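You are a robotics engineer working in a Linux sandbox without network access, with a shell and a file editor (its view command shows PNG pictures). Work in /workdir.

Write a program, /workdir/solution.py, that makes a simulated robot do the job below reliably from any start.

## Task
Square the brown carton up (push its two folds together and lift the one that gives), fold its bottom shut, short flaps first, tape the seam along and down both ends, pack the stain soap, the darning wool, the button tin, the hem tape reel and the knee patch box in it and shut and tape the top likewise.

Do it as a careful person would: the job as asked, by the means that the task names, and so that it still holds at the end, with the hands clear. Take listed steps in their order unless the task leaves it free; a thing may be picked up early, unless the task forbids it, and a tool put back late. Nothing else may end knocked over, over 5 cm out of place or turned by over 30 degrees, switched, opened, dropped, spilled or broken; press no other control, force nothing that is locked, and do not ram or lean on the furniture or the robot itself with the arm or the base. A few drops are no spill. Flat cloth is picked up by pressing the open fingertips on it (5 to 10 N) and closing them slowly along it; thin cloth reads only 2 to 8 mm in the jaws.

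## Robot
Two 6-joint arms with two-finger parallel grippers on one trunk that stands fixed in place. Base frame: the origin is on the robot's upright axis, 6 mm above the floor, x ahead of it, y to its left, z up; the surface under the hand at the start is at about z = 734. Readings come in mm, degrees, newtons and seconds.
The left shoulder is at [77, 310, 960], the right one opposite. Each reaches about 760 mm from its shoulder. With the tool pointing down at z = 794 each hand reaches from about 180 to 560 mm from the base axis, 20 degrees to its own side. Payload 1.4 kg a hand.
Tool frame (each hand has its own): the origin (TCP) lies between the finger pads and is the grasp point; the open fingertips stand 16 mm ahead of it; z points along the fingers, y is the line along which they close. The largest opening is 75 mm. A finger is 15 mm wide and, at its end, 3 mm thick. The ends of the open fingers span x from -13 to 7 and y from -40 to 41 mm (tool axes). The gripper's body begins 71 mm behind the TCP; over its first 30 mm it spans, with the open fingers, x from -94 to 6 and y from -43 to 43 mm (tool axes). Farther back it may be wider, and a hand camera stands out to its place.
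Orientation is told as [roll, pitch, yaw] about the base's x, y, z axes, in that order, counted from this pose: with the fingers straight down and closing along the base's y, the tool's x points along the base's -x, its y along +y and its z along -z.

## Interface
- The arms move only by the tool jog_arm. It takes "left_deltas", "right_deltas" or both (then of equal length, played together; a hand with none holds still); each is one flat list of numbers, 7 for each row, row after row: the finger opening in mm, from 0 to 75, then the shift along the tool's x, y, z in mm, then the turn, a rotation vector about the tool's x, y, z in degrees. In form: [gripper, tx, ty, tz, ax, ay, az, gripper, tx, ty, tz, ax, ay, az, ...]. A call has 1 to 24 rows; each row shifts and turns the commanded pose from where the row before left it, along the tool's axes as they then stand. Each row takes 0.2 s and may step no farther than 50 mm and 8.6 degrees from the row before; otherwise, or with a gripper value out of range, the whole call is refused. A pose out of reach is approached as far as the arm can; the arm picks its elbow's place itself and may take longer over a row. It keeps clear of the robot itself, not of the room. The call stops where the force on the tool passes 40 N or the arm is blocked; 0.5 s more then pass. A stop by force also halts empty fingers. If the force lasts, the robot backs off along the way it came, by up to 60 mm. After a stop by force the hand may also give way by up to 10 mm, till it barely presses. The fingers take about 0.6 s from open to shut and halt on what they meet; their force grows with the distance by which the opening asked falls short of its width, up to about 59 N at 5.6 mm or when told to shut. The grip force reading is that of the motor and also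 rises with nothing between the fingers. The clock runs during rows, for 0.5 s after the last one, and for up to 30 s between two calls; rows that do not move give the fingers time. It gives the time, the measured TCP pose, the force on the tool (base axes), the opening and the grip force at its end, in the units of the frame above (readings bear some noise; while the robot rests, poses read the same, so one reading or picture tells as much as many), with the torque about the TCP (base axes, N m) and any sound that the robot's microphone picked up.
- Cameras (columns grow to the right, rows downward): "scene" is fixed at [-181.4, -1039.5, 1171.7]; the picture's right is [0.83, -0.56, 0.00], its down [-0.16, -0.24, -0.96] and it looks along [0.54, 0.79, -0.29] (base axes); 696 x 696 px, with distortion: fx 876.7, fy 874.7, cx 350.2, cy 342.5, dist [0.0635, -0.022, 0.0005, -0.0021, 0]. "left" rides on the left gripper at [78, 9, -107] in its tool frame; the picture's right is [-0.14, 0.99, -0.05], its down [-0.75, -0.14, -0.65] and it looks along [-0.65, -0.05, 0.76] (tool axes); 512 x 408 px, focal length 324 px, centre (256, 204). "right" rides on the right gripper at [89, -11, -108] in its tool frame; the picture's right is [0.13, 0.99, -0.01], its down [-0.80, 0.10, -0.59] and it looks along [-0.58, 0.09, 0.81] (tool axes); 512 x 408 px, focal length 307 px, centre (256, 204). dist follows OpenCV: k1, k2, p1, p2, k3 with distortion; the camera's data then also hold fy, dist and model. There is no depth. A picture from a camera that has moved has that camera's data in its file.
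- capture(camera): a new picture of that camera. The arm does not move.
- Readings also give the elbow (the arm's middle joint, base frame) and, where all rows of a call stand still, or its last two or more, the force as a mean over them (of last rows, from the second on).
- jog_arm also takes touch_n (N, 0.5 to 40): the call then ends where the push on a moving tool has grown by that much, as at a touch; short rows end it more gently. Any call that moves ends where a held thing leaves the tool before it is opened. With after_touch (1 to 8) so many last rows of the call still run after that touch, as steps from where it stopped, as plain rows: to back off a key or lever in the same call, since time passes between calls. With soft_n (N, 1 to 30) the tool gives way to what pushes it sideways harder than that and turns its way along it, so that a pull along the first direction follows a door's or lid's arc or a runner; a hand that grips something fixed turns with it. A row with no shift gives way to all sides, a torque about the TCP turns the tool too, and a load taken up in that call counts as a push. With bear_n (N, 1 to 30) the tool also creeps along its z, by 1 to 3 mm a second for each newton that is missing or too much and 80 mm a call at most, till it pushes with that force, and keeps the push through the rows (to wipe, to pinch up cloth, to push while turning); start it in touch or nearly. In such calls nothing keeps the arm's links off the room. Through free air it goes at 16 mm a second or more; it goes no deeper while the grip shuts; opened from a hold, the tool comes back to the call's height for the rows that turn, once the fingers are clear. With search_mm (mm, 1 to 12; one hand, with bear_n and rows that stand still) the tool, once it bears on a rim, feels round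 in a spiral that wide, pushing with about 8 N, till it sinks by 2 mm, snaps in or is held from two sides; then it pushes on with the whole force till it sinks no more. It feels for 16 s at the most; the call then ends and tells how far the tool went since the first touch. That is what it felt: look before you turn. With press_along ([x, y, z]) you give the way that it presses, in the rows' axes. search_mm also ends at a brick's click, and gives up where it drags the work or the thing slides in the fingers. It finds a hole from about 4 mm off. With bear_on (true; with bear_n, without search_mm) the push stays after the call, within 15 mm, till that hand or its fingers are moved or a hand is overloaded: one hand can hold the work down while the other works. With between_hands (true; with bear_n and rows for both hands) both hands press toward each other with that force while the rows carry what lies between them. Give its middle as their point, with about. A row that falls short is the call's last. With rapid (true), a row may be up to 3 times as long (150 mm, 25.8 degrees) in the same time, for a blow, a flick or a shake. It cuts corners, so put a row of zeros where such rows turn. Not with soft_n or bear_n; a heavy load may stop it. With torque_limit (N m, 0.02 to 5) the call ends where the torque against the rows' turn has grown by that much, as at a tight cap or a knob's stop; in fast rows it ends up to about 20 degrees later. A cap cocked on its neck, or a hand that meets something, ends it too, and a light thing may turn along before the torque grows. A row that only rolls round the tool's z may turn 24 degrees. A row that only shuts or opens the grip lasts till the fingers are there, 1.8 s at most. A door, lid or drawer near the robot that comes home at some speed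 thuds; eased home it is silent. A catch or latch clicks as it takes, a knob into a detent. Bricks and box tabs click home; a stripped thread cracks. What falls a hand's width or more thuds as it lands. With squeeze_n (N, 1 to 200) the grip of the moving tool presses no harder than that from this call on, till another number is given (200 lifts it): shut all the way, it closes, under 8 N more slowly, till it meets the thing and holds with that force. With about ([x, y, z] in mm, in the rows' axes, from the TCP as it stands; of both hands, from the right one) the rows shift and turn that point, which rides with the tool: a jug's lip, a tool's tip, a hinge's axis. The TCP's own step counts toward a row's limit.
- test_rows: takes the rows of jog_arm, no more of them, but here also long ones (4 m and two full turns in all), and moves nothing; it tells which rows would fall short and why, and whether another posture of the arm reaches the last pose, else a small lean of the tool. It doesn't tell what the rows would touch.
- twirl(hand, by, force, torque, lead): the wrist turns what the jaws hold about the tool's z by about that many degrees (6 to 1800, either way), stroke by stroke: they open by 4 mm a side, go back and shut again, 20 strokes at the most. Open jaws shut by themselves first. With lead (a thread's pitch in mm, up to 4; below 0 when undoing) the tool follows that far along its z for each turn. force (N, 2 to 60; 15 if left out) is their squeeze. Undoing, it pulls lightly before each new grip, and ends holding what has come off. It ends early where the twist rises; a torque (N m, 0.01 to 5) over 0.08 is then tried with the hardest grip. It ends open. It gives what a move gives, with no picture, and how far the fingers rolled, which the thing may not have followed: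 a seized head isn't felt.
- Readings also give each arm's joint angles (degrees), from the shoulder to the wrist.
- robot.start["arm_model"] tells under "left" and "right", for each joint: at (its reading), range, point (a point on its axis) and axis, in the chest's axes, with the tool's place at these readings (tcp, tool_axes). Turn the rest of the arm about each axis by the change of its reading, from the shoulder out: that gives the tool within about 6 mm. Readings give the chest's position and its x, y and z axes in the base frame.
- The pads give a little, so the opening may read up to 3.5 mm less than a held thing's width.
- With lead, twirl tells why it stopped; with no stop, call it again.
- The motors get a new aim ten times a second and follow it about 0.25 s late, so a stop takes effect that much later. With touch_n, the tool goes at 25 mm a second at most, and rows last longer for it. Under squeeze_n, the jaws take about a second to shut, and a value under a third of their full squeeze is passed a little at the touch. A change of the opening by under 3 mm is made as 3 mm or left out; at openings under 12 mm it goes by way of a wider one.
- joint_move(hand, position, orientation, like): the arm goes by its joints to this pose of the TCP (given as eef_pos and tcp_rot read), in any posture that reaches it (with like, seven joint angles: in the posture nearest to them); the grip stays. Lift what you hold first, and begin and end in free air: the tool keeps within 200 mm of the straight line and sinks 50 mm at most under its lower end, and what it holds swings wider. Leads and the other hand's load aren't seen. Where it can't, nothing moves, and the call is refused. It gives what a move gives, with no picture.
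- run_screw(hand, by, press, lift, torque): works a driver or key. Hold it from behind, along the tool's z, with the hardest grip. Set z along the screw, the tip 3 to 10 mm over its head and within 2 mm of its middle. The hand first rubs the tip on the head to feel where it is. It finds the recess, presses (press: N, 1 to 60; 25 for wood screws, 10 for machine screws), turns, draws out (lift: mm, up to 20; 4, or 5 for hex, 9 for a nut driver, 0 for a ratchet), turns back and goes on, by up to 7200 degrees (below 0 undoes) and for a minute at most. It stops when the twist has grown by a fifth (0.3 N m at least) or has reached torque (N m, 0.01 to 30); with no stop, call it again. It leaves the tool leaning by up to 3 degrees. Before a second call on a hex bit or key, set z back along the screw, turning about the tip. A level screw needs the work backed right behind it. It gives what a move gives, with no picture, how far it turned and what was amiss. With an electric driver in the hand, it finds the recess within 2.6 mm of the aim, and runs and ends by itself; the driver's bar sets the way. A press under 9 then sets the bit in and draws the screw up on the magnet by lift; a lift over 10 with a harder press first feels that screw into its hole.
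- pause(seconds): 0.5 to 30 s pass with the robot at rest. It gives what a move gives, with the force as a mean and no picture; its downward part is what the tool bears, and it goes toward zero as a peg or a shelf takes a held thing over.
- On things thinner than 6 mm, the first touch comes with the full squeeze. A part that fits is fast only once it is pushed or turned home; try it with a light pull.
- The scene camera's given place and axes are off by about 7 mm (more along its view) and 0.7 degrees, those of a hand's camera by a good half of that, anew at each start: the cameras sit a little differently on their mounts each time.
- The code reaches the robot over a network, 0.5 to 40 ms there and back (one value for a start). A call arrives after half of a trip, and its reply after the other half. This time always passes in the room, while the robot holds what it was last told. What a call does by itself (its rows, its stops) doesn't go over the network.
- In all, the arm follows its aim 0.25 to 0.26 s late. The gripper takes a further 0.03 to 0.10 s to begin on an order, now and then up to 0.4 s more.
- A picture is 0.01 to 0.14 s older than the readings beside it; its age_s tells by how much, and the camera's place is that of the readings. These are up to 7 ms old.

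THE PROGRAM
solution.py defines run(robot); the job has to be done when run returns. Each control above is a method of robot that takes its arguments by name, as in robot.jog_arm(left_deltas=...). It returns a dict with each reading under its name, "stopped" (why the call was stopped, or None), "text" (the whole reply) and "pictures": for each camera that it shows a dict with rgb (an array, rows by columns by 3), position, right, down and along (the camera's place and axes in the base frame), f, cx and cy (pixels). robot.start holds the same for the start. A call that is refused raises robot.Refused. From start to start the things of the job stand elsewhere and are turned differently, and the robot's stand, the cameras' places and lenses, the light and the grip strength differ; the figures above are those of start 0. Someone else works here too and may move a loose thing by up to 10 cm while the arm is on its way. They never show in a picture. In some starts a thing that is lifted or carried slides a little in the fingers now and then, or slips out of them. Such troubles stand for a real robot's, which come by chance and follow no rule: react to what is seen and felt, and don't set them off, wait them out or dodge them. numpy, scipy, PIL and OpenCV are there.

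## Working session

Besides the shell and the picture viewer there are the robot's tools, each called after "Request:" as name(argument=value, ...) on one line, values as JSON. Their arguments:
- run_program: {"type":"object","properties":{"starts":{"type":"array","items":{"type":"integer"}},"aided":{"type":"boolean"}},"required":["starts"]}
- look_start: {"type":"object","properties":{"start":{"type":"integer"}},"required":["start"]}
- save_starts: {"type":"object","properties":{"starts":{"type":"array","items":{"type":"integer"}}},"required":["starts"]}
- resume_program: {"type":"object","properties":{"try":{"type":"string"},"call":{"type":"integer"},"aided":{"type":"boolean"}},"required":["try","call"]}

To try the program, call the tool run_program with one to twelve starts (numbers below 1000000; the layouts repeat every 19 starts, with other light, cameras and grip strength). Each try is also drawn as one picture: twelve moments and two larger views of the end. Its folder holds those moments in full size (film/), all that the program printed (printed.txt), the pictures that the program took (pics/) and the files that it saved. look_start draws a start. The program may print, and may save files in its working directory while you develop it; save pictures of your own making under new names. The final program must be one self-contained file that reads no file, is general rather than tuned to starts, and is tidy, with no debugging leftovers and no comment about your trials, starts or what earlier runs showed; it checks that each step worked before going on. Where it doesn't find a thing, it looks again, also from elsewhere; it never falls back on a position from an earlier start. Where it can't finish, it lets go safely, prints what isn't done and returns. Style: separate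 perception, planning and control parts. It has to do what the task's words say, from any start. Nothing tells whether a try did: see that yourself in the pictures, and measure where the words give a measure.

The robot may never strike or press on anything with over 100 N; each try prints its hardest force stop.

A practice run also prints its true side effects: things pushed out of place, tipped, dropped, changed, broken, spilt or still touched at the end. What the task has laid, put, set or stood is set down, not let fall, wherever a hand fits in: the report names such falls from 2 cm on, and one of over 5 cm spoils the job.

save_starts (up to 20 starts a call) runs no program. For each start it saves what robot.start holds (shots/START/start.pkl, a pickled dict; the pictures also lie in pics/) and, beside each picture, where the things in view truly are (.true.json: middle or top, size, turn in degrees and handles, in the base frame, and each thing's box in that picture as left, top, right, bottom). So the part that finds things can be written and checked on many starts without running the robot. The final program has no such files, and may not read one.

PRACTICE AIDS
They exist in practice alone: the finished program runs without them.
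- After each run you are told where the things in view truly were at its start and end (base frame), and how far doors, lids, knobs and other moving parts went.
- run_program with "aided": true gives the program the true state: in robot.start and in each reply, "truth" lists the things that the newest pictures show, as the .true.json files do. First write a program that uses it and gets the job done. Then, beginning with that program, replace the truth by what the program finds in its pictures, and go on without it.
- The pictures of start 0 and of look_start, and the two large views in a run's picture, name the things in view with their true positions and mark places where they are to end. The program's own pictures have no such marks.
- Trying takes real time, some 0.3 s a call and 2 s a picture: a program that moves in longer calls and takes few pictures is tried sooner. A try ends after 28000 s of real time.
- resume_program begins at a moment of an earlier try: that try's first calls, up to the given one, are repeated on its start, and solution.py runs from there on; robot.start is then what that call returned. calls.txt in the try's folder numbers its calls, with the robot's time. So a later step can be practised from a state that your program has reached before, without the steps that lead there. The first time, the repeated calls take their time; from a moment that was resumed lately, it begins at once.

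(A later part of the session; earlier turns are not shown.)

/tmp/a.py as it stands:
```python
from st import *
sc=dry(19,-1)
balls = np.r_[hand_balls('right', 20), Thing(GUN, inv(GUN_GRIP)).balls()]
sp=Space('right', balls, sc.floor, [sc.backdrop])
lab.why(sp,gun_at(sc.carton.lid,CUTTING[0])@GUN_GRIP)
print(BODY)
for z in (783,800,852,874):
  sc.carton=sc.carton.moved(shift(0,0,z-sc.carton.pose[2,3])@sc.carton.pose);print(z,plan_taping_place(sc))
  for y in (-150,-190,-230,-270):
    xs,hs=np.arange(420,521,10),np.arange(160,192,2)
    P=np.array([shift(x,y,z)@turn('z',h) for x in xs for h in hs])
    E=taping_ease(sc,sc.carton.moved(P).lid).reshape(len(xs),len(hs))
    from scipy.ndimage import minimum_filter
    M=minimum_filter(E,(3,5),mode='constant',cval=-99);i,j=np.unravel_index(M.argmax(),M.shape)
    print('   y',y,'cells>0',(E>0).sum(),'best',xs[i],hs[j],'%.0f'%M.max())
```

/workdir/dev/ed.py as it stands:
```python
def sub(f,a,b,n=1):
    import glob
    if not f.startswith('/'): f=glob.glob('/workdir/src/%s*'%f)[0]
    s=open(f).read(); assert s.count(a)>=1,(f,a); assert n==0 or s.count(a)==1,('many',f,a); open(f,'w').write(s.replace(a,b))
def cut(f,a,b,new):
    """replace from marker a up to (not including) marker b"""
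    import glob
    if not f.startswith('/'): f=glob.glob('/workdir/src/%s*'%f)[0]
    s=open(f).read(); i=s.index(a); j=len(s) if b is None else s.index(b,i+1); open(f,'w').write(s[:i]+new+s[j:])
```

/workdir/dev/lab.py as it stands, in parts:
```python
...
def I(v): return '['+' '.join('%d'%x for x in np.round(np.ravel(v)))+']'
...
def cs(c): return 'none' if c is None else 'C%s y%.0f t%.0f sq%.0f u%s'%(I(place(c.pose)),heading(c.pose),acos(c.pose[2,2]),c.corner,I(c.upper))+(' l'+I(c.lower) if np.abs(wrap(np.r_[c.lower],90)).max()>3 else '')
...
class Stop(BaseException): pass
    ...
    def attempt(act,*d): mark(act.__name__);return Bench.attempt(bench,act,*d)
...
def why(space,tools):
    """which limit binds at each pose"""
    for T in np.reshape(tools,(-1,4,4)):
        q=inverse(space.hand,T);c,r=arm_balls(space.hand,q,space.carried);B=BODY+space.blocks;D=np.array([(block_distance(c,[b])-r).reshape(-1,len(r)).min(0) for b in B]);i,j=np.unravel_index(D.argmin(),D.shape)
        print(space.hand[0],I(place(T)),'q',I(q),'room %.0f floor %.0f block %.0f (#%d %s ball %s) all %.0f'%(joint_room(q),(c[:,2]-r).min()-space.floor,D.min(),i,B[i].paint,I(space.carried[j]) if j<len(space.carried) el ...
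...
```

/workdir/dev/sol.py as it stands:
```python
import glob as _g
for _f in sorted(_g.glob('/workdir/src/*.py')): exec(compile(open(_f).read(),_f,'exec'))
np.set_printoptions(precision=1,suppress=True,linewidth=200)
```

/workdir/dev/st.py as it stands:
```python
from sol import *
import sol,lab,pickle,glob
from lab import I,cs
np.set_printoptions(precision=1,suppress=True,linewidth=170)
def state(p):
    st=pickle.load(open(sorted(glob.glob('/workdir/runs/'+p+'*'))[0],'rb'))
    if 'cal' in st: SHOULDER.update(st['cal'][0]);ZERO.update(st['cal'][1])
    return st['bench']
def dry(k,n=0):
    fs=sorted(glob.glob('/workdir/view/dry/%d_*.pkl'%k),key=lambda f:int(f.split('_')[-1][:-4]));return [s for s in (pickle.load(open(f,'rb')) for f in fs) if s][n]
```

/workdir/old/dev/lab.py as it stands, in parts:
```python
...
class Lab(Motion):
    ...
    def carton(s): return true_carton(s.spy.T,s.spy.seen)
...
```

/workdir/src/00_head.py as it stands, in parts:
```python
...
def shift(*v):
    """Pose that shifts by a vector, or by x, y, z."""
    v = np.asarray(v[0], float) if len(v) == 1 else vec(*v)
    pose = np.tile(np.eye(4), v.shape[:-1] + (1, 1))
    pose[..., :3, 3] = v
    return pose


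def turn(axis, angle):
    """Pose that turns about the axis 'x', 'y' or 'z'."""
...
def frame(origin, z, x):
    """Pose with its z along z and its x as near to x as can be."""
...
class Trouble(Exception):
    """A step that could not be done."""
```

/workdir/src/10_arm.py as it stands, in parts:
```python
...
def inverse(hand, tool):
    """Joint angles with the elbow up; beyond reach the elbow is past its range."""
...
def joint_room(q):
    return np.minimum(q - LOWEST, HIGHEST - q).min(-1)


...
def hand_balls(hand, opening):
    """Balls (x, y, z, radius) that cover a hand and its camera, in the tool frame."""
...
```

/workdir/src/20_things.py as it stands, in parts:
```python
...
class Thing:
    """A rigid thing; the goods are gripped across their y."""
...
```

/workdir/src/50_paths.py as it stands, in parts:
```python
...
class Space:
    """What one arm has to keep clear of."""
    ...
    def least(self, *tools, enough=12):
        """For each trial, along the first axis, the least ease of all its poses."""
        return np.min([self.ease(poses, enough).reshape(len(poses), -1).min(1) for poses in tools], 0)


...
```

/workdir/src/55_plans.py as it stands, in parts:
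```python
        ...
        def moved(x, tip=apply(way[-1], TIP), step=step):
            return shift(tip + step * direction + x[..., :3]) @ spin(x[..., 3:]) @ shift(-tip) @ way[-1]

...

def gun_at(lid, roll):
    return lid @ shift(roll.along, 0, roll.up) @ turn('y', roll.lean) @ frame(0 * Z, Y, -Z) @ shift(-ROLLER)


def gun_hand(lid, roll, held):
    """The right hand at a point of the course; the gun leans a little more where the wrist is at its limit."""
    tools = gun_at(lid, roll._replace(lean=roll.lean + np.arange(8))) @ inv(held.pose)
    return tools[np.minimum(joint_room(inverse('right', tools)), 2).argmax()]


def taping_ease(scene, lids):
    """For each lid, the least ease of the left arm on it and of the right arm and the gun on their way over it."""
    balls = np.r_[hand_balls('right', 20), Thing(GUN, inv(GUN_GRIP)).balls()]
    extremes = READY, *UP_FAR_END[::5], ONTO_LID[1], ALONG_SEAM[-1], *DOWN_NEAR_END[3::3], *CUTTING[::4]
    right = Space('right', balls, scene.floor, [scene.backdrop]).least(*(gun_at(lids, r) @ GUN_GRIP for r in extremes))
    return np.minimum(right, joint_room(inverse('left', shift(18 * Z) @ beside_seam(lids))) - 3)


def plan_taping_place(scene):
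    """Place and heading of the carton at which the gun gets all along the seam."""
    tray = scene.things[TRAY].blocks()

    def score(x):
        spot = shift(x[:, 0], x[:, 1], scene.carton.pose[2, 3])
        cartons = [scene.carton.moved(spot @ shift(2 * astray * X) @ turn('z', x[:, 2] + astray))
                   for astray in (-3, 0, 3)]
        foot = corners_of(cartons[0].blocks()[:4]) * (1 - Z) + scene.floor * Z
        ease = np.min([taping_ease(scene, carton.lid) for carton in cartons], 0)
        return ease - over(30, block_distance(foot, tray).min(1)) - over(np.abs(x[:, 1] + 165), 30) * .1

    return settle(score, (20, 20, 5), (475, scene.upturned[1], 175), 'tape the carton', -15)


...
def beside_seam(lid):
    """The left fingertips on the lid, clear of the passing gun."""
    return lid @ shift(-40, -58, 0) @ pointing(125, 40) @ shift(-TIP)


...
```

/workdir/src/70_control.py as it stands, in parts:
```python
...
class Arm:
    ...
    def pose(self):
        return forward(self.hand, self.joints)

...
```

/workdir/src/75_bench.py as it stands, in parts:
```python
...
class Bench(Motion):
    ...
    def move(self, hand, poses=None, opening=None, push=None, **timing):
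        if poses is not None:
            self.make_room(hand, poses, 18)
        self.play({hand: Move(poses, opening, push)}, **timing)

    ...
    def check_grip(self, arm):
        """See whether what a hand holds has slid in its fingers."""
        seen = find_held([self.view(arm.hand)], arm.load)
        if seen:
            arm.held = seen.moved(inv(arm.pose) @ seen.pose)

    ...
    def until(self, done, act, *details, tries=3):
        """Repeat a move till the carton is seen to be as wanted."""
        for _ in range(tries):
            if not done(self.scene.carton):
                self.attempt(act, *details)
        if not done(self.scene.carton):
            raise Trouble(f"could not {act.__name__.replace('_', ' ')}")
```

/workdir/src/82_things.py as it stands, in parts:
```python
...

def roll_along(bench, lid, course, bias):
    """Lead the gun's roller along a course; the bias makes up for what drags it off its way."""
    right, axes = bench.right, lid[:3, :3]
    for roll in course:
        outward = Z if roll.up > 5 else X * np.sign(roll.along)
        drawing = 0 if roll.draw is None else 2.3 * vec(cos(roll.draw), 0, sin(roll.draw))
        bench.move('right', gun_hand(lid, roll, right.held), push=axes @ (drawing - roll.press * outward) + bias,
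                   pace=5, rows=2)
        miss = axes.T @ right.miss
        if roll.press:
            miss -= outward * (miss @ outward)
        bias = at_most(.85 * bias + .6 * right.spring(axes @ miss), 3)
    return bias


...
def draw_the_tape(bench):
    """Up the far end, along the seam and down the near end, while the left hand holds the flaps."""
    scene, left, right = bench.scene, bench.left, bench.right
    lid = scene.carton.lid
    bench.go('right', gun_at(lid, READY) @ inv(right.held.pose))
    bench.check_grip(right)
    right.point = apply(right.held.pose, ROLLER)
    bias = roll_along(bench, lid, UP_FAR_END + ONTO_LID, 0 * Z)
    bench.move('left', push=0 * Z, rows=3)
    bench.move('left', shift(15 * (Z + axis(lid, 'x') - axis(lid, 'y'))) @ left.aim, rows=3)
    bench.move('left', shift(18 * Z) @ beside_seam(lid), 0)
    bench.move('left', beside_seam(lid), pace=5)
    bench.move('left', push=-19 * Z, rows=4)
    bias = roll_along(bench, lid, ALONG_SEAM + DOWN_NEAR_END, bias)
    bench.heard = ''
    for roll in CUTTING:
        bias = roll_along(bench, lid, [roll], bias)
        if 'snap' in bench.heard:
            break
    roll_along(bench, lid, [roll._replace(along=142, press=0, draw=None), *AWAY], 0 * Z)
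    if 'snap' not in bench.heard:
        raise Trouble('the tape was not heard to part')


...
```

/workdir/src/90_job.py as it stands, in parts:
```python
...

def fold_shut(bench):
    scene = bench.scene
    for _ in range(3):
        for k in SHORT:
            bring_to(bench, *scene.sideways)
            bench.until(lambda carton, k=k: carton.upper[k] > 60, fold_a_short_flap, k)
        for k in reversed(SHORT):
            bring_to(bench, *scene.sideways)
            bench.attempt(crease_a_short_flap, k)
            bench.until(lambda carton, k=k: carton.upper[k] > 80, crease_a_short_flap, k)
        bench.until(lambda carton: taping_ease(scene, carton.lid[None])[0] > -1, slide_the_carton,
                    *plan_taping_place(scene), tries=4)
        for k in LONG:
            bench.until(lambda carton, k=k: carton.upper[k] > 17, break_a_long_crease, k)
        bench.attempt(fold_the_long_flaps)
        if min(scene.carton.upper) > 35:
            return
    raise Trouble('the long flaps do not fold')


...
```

```bash
cd /workdir; cat src/10_arm.py
```

```text
# ============================================================== model: arms

HANDS = ('left', 'right')
OTHER = {'left': 'right', 'right': 'left'}
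MOUNTED = {'left': vec(60, 300, 960), 'right': vec(60, -300, 960)}
SHOULDER, ZERO = dict(MOUNTED), {hand: np.zeros(6) for hand in HANDS}       # set by the calibration
LINKS = (((0, 0, 0), 'z'), ((20, 0, 0), 'y'), ((0, 0, 264), 'y'),
         ((245, 0, 60), 'y'), ((74, 0, 0), 'z'), ((0, 0, 0), 'x'))
FLANGE = shift(166.3, 0, -44) @ turn('y', 90)
LOWEST = vec(-140, -88, -66, -88, -88, -118)
HIGHEST = vec(140, 118, 85, 88, 88, 118)
STIFFNESS = np.radians(vec(80, 80, 80, 10, 10, 10))    # N m for each degree of lag
FRICTION = vec(.45, .45, .45, 1.05, 1, .85)            # lag that overcomes a joint's friction
DRAG = vec(.13, .13, .12, .4, .2, 0)                   # more of that lag for each N m of load
FLEX = vec(0, .03, .02, .35, .25, .3)                  # unread bending, degrees for each N m
PLAY = vec(.18, .15, .15, .06, .18, 0)                 # unread backlash
TIP = vec(-6, 0, 16)                                   # shut fingertips, in the tool frame
BODY = [Block(shift(-28, 0, 660), vec(200, 447, 200)), Block(shift(-40, 0, 1300), vec(60, 40, 500)),
        Block(shift(60, 300, 920), vec(55, 55, 100)), Block(shift(60, -300, 920), vec(55, 55, 100))]


def chain(hand, q):
    """Poses of the six joints and of the tool."""
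    poses = [shift(SHOULDER[hand])]
    for k, (offset, name) in enumerate(LINKS):
        poses.append(poses[-1] @ shift(offset) @ turn(name, q[..., k] + ZERO[hand][k]))
    return poses[1:] + [poses[-1] @ FLANGE]


def forward(hand, q):
    return chain(hand, q)[-1]


def inverse(hand, tool):
    """Joint angles with the elbow up; beyond reach the elbow is past its range."""
    wrist = tool @ inv(FLANGE)
    w = place(wrist) - SHOULDER[hand]
    q1 = atan2(w[..., 1], w[..., 0])
    m = turn('z', -q1) @ wrist
    pitch = atan2(-m[..., 2, 0], m[..., 0, 0])
    q5 = 90 - acos(m[..., 1, 0])
    q6 = atan2(-m[..., 1, 2], m[..., 1, 1])
    out = norm(w[..., :2]) - 20 - 74 * cos(pitch)
    up = w[..., 2] + 74 * sin(pitch)
    upper, fore, span = 264, np.hypot(245, 60), np.hypot(out, up)
    q2 = 90 - atan2(up, out) - acos((upper**2 + span**2 - fore**2) / (2 * upper * span))
    q3 = 90 + atan2(60, 245) - acos((upper**2 + fore**2 - span**2) / (2 * upper * fore))
    q3 = q3 - np.maximum(span - upper - fore, 0)
    return vec(q1, q2, q3, pitch - q2 - q3, q5, q6) - ZERO[hand]


def told_tool(hand, q):
    """The tool's pose as the robot reckons it, without the calibration."""
    return shift(MOUNTED[hand] - SHOULDER[hand]) @ forward(hand, q - ZERO[hand])


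def told_joints(hand, tool):
    return inverse(hand, shift(SHOULDER[hand] - MOUNTED[hand]) @ tool) + ZERO[hand]


def joint_room(q):
    return np.minimum(q - LOWEST, HIGHEST - q).min(-1)


def levers(poses, point):
    """Joint torques (6 x 3, N m) of unit forces at a point."""
    return np.stack([np.cross(axis(pose, name), point - place(pose))
                     for pose, (_, name) in zip(poses, LINKS)], -2) / 1000


def gravity(poses):
    """Joint torques of the arm's own weight."""
    at = [place(pose) for pose in poses]
    weights = (((at[1] + at[2]) / 2, 12.8), ((at[2] + at[3]) / 2, 8.8), (at[4], 4.4),
               (apply(poses[5], (40, 0, 0)), 3.9), (apply(poses[6], (-30, 0, -90)), 6.9))
    return -sum(weight * levers(poses, point)[..., 2] * (np.arange(6) <= link)
                for link, (point, weight) in enumerate(weights, 1))


def true_joints(hand, read, lag):
    """Joint angles of the links, given those of the motors and their lag behind the command."""
    torque = gravity(chain(hand, read)) - STIFFNESS * lag
    return read + FLEX * torque + PLAY * np.tanh(torque / vec(.2, .2, .2, .05, .05, .05))


def hand_balls(hand, opening):
    """Balls (x, y, z, radius) that cover a hand and its camera, in the tool frame."""
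    finger = [(-3, 1, 11, 4), (-7, 3, -15, 8), (-14, 5, -38, 13), (-10, 5, -60, 14), (-42, 5, -58, 14)]
    balls = [(x, side * (opening / 2 + y), z, r) for side in (1, -1) for x, y, z, r in finger]
    balls += [(x, y, -80, 12) for x in (-84, -58, -31, -4) for y in (-33, 0, 33)]
    balls += [(x, 0, x / 6 - 132, 8) for x in (5, 23, 41, 59)]
    balls += [(-44, 0, -120, 32), (-44, 0, -166, 36), (89, 8 if hand == 'left' else -8, -116, 19)]
    return np.array(balls, float)


def arm_balls(hand, q, carried):
    """Centres and radii of balls that cover the arm and the balls that its tool carries."""
    poses = chain(hand, q)
    shoulder, elbow, wrist = (place(pose) for pose in poses[1:4])
    motor = apply(poses[4], [(0, 0, 46), (21, 0, 75), (-21, 0, 75), (0, 21, 75), (0, -21, 75)])
    links = [*(wrist + s * (elbow - wrist) for s in (0, .25, .5, .75, 1)), .6 * elbow + .4 * shoulder]
    centres = np.concatenate([apply(poses[6], carried[:, :3]), motor, np.stack(links, -2)], -2)
    return centres, np.r_[carried[:, 3], 33, 14, 14, 14, 14, 40, 38, 38, 45, 55, 45]
```

```bash
cd /workdir; cat runs/0[5-7]*/log.txt | grep -oE "would meet [a-z' ]+" | sort | uniq -c; dev/py -c "
from ed import *
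sub('10','''        Block(shift(60, 300, 920), vec(55, 55, 100)), Block(shift(60, -300, 920), vec(55, 55, 100))]''','''        *(Block(shift(foot - 40 * Z), vec(55, 55, 100), drum=True) for foot in MOUNTED.values())]''')"; sed -i 's/^print(BODY)//' /tmp/a.py; dev/py /tmp/a.py
```

```text
     11 would meet the other arm
      7 would meet the robot's body
r [225 -190 945] q [-23 -15 70 34 70 39] room 15 floor 43 block 8 (#3 None ball [89 -8 -116 19]) all 8
783 [ 469.2 -191.7  180.4]
   y -150 cells>0 20 best 450 186 -15
   y -190 cells>0 18 best 470 180 -13
   y -230 cells>0 12 best 440 178 -16
   y -270 cells>0 0 best 440 178 -16
800 [ 457.5 -190.1  180.2]
   y -150 cells>0 31 best 440 186 -7
   y -190 cells>0 25 best 460 180 -3
   y -230 cells>0 21 best 460 176 -4
   y -270 cells>0 5 best 450 174 -11
852 [ 457.  -186.7  175.4]
   y -150 cells>0 50 best 460 176 2
   y -190 cells>0 38 best 470 172 3
   y -230 cells>0 14 best 460 172 -9
   y -270 cells>0 0 best 440 172 -24
874 [ 452.7 -181.9  173.3]
   y -150 cells>0 41 best 440 178 3
   y -190 cells>0 33 best 460 172 2
   y -230 cells>0 10 best 450 170 -15
   y -270 cells>0 0 best 440 170 -32
```

View /workdir/start0/pics/000_scene.png

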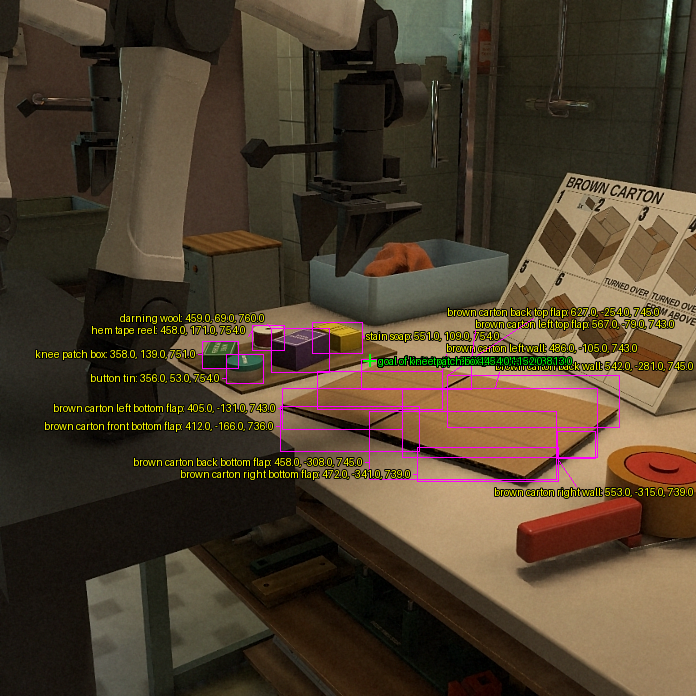

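```bash
cd /workdir; cat > /tmp/a.py <<'E'
from st import *
sc=dry(19,-1);print(cs(sc.carton),sc.floor)
balls = np.r_[hand_balls('right', 20), Thing(GUN, inv(GUN_GRIP)).balls()]
sp=Space('right', balls, sc.floor, [sc.backdrop])
xs,hs=np.arange(440,531,10),np.arange(170,190,2);print(hs)
P=np.array([shift(x,-190,789)@turn('z',h) for x in xs for h in hs])
E=taping_ease(sc,sc.carton.moved(P).lid).reshape(len(xs),len(hs))
for x,e in zip(xs,E): print(x,I(e))
c=sc.carton.moved(shift(500,-190,789)@turn('z',178))
lab.why(sp,np.array([gun_at(c.lid,r)@GUN_GRIP for r in (READY, *UP_FAR_END[::5], ONTO_LID[1])]))
c=sc.carton.moved(shift(450,-190,789)@turn('z',174))
lab.why(sp,np.array([gun_at(c.lid,r)@GUN_GRIP for r in (ALONG_SEAM[-1], *DOWN_NEAR_END[3::3], *CUTTING[::4])]))
E
dev/py /tmp/a.py
```

```text
C[471 -195 789] y180 t0 sq90 u[90 0 90 0] 737.0
[170 172 174 176 178 180 182 184 186 188]
440 [-45 -37 -26 -13 -1 -5 -10 -10 -10 -10]
450 [-45 -37 -28 -13 5 -1 -8 -10 -10 -10]
460 [-45 -38 -29 -10 5 4 -2 -7 -9 -12]
470 [-45 -39 -24 -5 5 10 4 0 -14 -22]
480 [-40 -31 -17 1 6 11 5 -15 -23 -31]
490 [-30 -22 -9 3 7 5 -15 -24 -32 -41]
500 [-24 -15 -2 4 5 -16 -25 -33 -42 -50]
510 [-15 -6 2 4 -16 -25 -34 -42 -51 -59]
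520 [-6 1 4 -16 -25 -34 -43 -52 -60 -69]
530 [-3 3 -17 -26 -34 -43 -52 -61 -70 -78]
r [595 -188 1025] q [-6 57 -51 66 61 82] room 15 floor 87 block 56 (#3 None ball 10) all 56
r [604 -189 982] q [-6 64 -55 67 61 82] room 11 floor 41 block 63 (#3 None ball 10) all 41
r [595 -188 1013] q [-6 62 -58 74 61 82] room 8 floor 72 block 61 (#3 None ball 10) all 61
r [566 -187 1050] q [-6 45 -35 61 62 82] room 26 floor 114 block 48 (#3 None ball 10) all 48
r [231 -162 1006] q [-11 -47 72 24 64 82] room 13 floor 104 block 18 (#3 None ball 10) all 18
r [192 -158 982] q [-14 -64 79 35 65 78] room 6 floor 84 block -9 (#3 None ball [-44 0 -166 36]) all -9
r [201 -159 962] q [-13 -58 84 23 65 80] room 1 floor 64 block -13 (#3 None ball 5) all -13
r [206 -159 944] q [-12 -49 87 14 64 80] room -2 floor 42 block -28 (#3 None ball 5) all -28
r [298 -169 975] q [-9 -9 54 32 61 84] room 27 floor 33 block 51 (#3 None ball 10) all 33
```

```bash
cd /workdir; cat > /tmp/e.py <<'E'
from ed import *
cut('55','def gun_at(','def plan_taping_place','''def gun_at(lid, roll, skew=(0, 0)):
    """The gun at a point of its course; skew is its turn off the seam's line at the far and at the near end."""
    turned = np.dot(skew, .5 + vec(-.5, .5) * roll.along / OFF_END)
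    roller = lid @ shift(roll.along, 0, roll.up) @ turn('z', turned)
    return roller @ turn('y', roll.lean) @ frame(0 * Z, Y, -Z) @ shift(-ROLLER)


def taping_ease(scene, lids, skews=(0, 0), grip=GUN_GRIP):
    """For each lid or skew, the least ease of the left arm on the lid and of the right arm on its way over it."""
    space = Space('right', np.r_[hand_balls('right', 20), Thing(GUN, inv(grip)).balls()], scene.floor, [scene.backdrop])
    extremes = READY, *UP_FAR_END[::5], ONTO_LID[1], ALONG_SEAM[-1], *DOWN_NEAR_END[3::3], *CUTTING[::4]
    right = space.least(*(gun_at(lids, roll, skews) @ grip for roll in extremes))
    return np.minimum(right, joint_room(inverse('left', shift(18 * Z) @ beside_seam(lids))) - 3)


def plan_skew(scene, grip=GUN_GRIP):
    """The least skew with which the gun gets well along the whole seam, and how good that is."""
    skews = np.array(list(product(range(-5, 6), repeat=2)))
    scores = np.minimum(taping_ease(scene, scene.carton.lid, skews, grip), 5) - np.abs(skews).sum(1)
    return skews[scores.argmax()], scores.max()


''')
cut('82','def roll_along','        outward = Z','''def roll_along(bench, skew, course, bias):
    """Lead the gun's roller along a course; the bias makes up for what drags it off its way."""
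    right, lid = bench.right, bench.scene.carton.lid
    axes = lid[:3, :3]
    for roll in course:
''')
sub('82',"""        bench.move('right', gun_hand(lid, roll, right.held), push=axes @ (drawing - roll.press * outward) + bias,
                   pace=5, rows=2)""","""        bench.move('right', gun_at(lid, roll, skew) @ inv(right.held.pose),
                   push=axes @ (drawing - roll.press * outward) + bias, pace=5, rows=2)""")
sub('82',"roll_along(bench, lid,","roll_along(bench, skew,",0)
sub('82',"""    bench.go('right', gun_at(lid, READY) @ inv(right.held.pose))
    bench.check_grip(right)
""","""    bench.go('right', gun_at(lid, READY, plan_skew(scene, inv(right.held.pose))[0]) @ inv(right.held.pose))
    bench.check_grip(right)
    skew = plan_skew(scene, inv(right.held.pose))[0]
""")
sub('90',"""        bench.until(lambda carton: taping_ease(scene, carton.lid[None])[0] > -1, slide_the_carton,
                    *plan_taping_place(scene), tries=4)""","""        bench.until(lambda _: plan_skew(scene)[1] > 0, slide_the_carton, *plan_taping_place(scene), tries=5)""")
E
dev/py /tmp/e.py; cat > /tmp/a.py <<'E'
from st import *
sc=dry(19,-1)
xs,hs=np.arange(440,531,10),np.arange(170,190,2);print(hs,plan_taping_place(sc))
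def f(x,h):
    sc.carton=sc.carton.moved(shift(x,-190,789)@turn('z',h));return plan_skew(sc)[1]
for x in xs: print(x,I([f(x,h) for h in hs]))
E
dev/py /tmp/a.py; dev/dryall 19
```

```text
[170 172 174 176 178 180 182 184 186 188] [ 463.1 -178.3  182. ]
440 [-35 -24 -5 -2 0 -2 -6 -10 -10 -10]
450 [-37 -23 -2 2 5 2 -1 -10 -10 -10]
460 [-37 -19 -1 2 5 4 1 -4 -9 -10]
470 [-31 -13 -1 2 5 5 4 0 -3 -5]
480 [-22 -6 0 3 5 5 5 3 1 0]
490 [-14 -3 1 3 5 5 3 1 0 -20]
500 [-7 -1 2 4 5 3 1 -1 -21 -29]
510 [-3 0 3 4 3 1 -2 -22 -30 -39]
520 [-1 1 4 3 1 -3 -22 -31 -40 -48]
530 [-3 3 3 1 -4 -23 -32 -40 -49 -57]
plain OK: 19
```

```bash
cd /workdir; cat > /tmp/e.py <<'E'
from ed import *
sub('55',"""spot @ shift(2 * astray * X) @ turn('z', x[:, 2] + astray))
                   for astray in (-3, 0, 3)]""","""spot @ shift(short * X) @ turn('z', x[:, 2] + astray))
                   for short, astray in ((0, 0), (0, -2), (0, 2), (-18, 0))]""")
sub('90',"""        bench.until(lambda _: plan_skew(scene)[1] > 0, slide_the_carton, *plan_taping_place(scene), tries=5)""","""        line_up_for_taping(bench)""")
sub('90',"def fold_shut(",'''def line_up_for_taping(bench):
    """Slide the carton to where the gun gets along its seam; after each try, a little more skew will do."""
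    for least in (2, 1, -1, -3, -5, -7):
        if plan_skew(bench.scene)[1] > least:
            return
        bench.attempt(slide_the_carton, *plan_taping_place(bench.scene))
    raise Trouble('the carton does not stand where it can be taped')


def fold_shut(''')
E
dev/py /tmp/e.py; cat > /tmp/a.py <<'E'
from st import *
for k in (19,28,36):
  sc=dry(k,-1)
  for z in (783,800,852,874):
    sc.carton=sc.carton.moved(shift(0,0,z-sc.carton.pose[2,3])@sc.carton.pose);print(z,plan_taping_place(sc),end=' ')
  print()
E
dev/py /tmp/a.py; dev/py dev/lab.py 3 & dev/py dev/lab.py 17; wait
dev/use "real='all',calls=1400"
```

```text
783 [ 477.3 -172.3  182.4] 800 [ 464.  -173.5  182.3] 852 [ 459.3 -185.7  176.2] 874 [ 458.3 -180.4  174. ] 
783 [ 477.3 -172.3  182.4] 800 [ 464.  -173.5  182.3] 852 [ 459.3 -185.7  176.2] 874 [ 458.3 -180.4  174. ] 
783 [ 477.3 -172.3  182.4] 800 [ 467.1 -182.2  181. ] 852 [ 459.3 -185.7  176.2] 874 [ 457.4 -177.4  174.5] 
17 END 786 sim 1575 real 26 cpu 26 26s ['The carton is packed and sealed.']
3 END 801 sim 1659 real 27 cpu 27 27s ['The carton is packed and sealed.']
```

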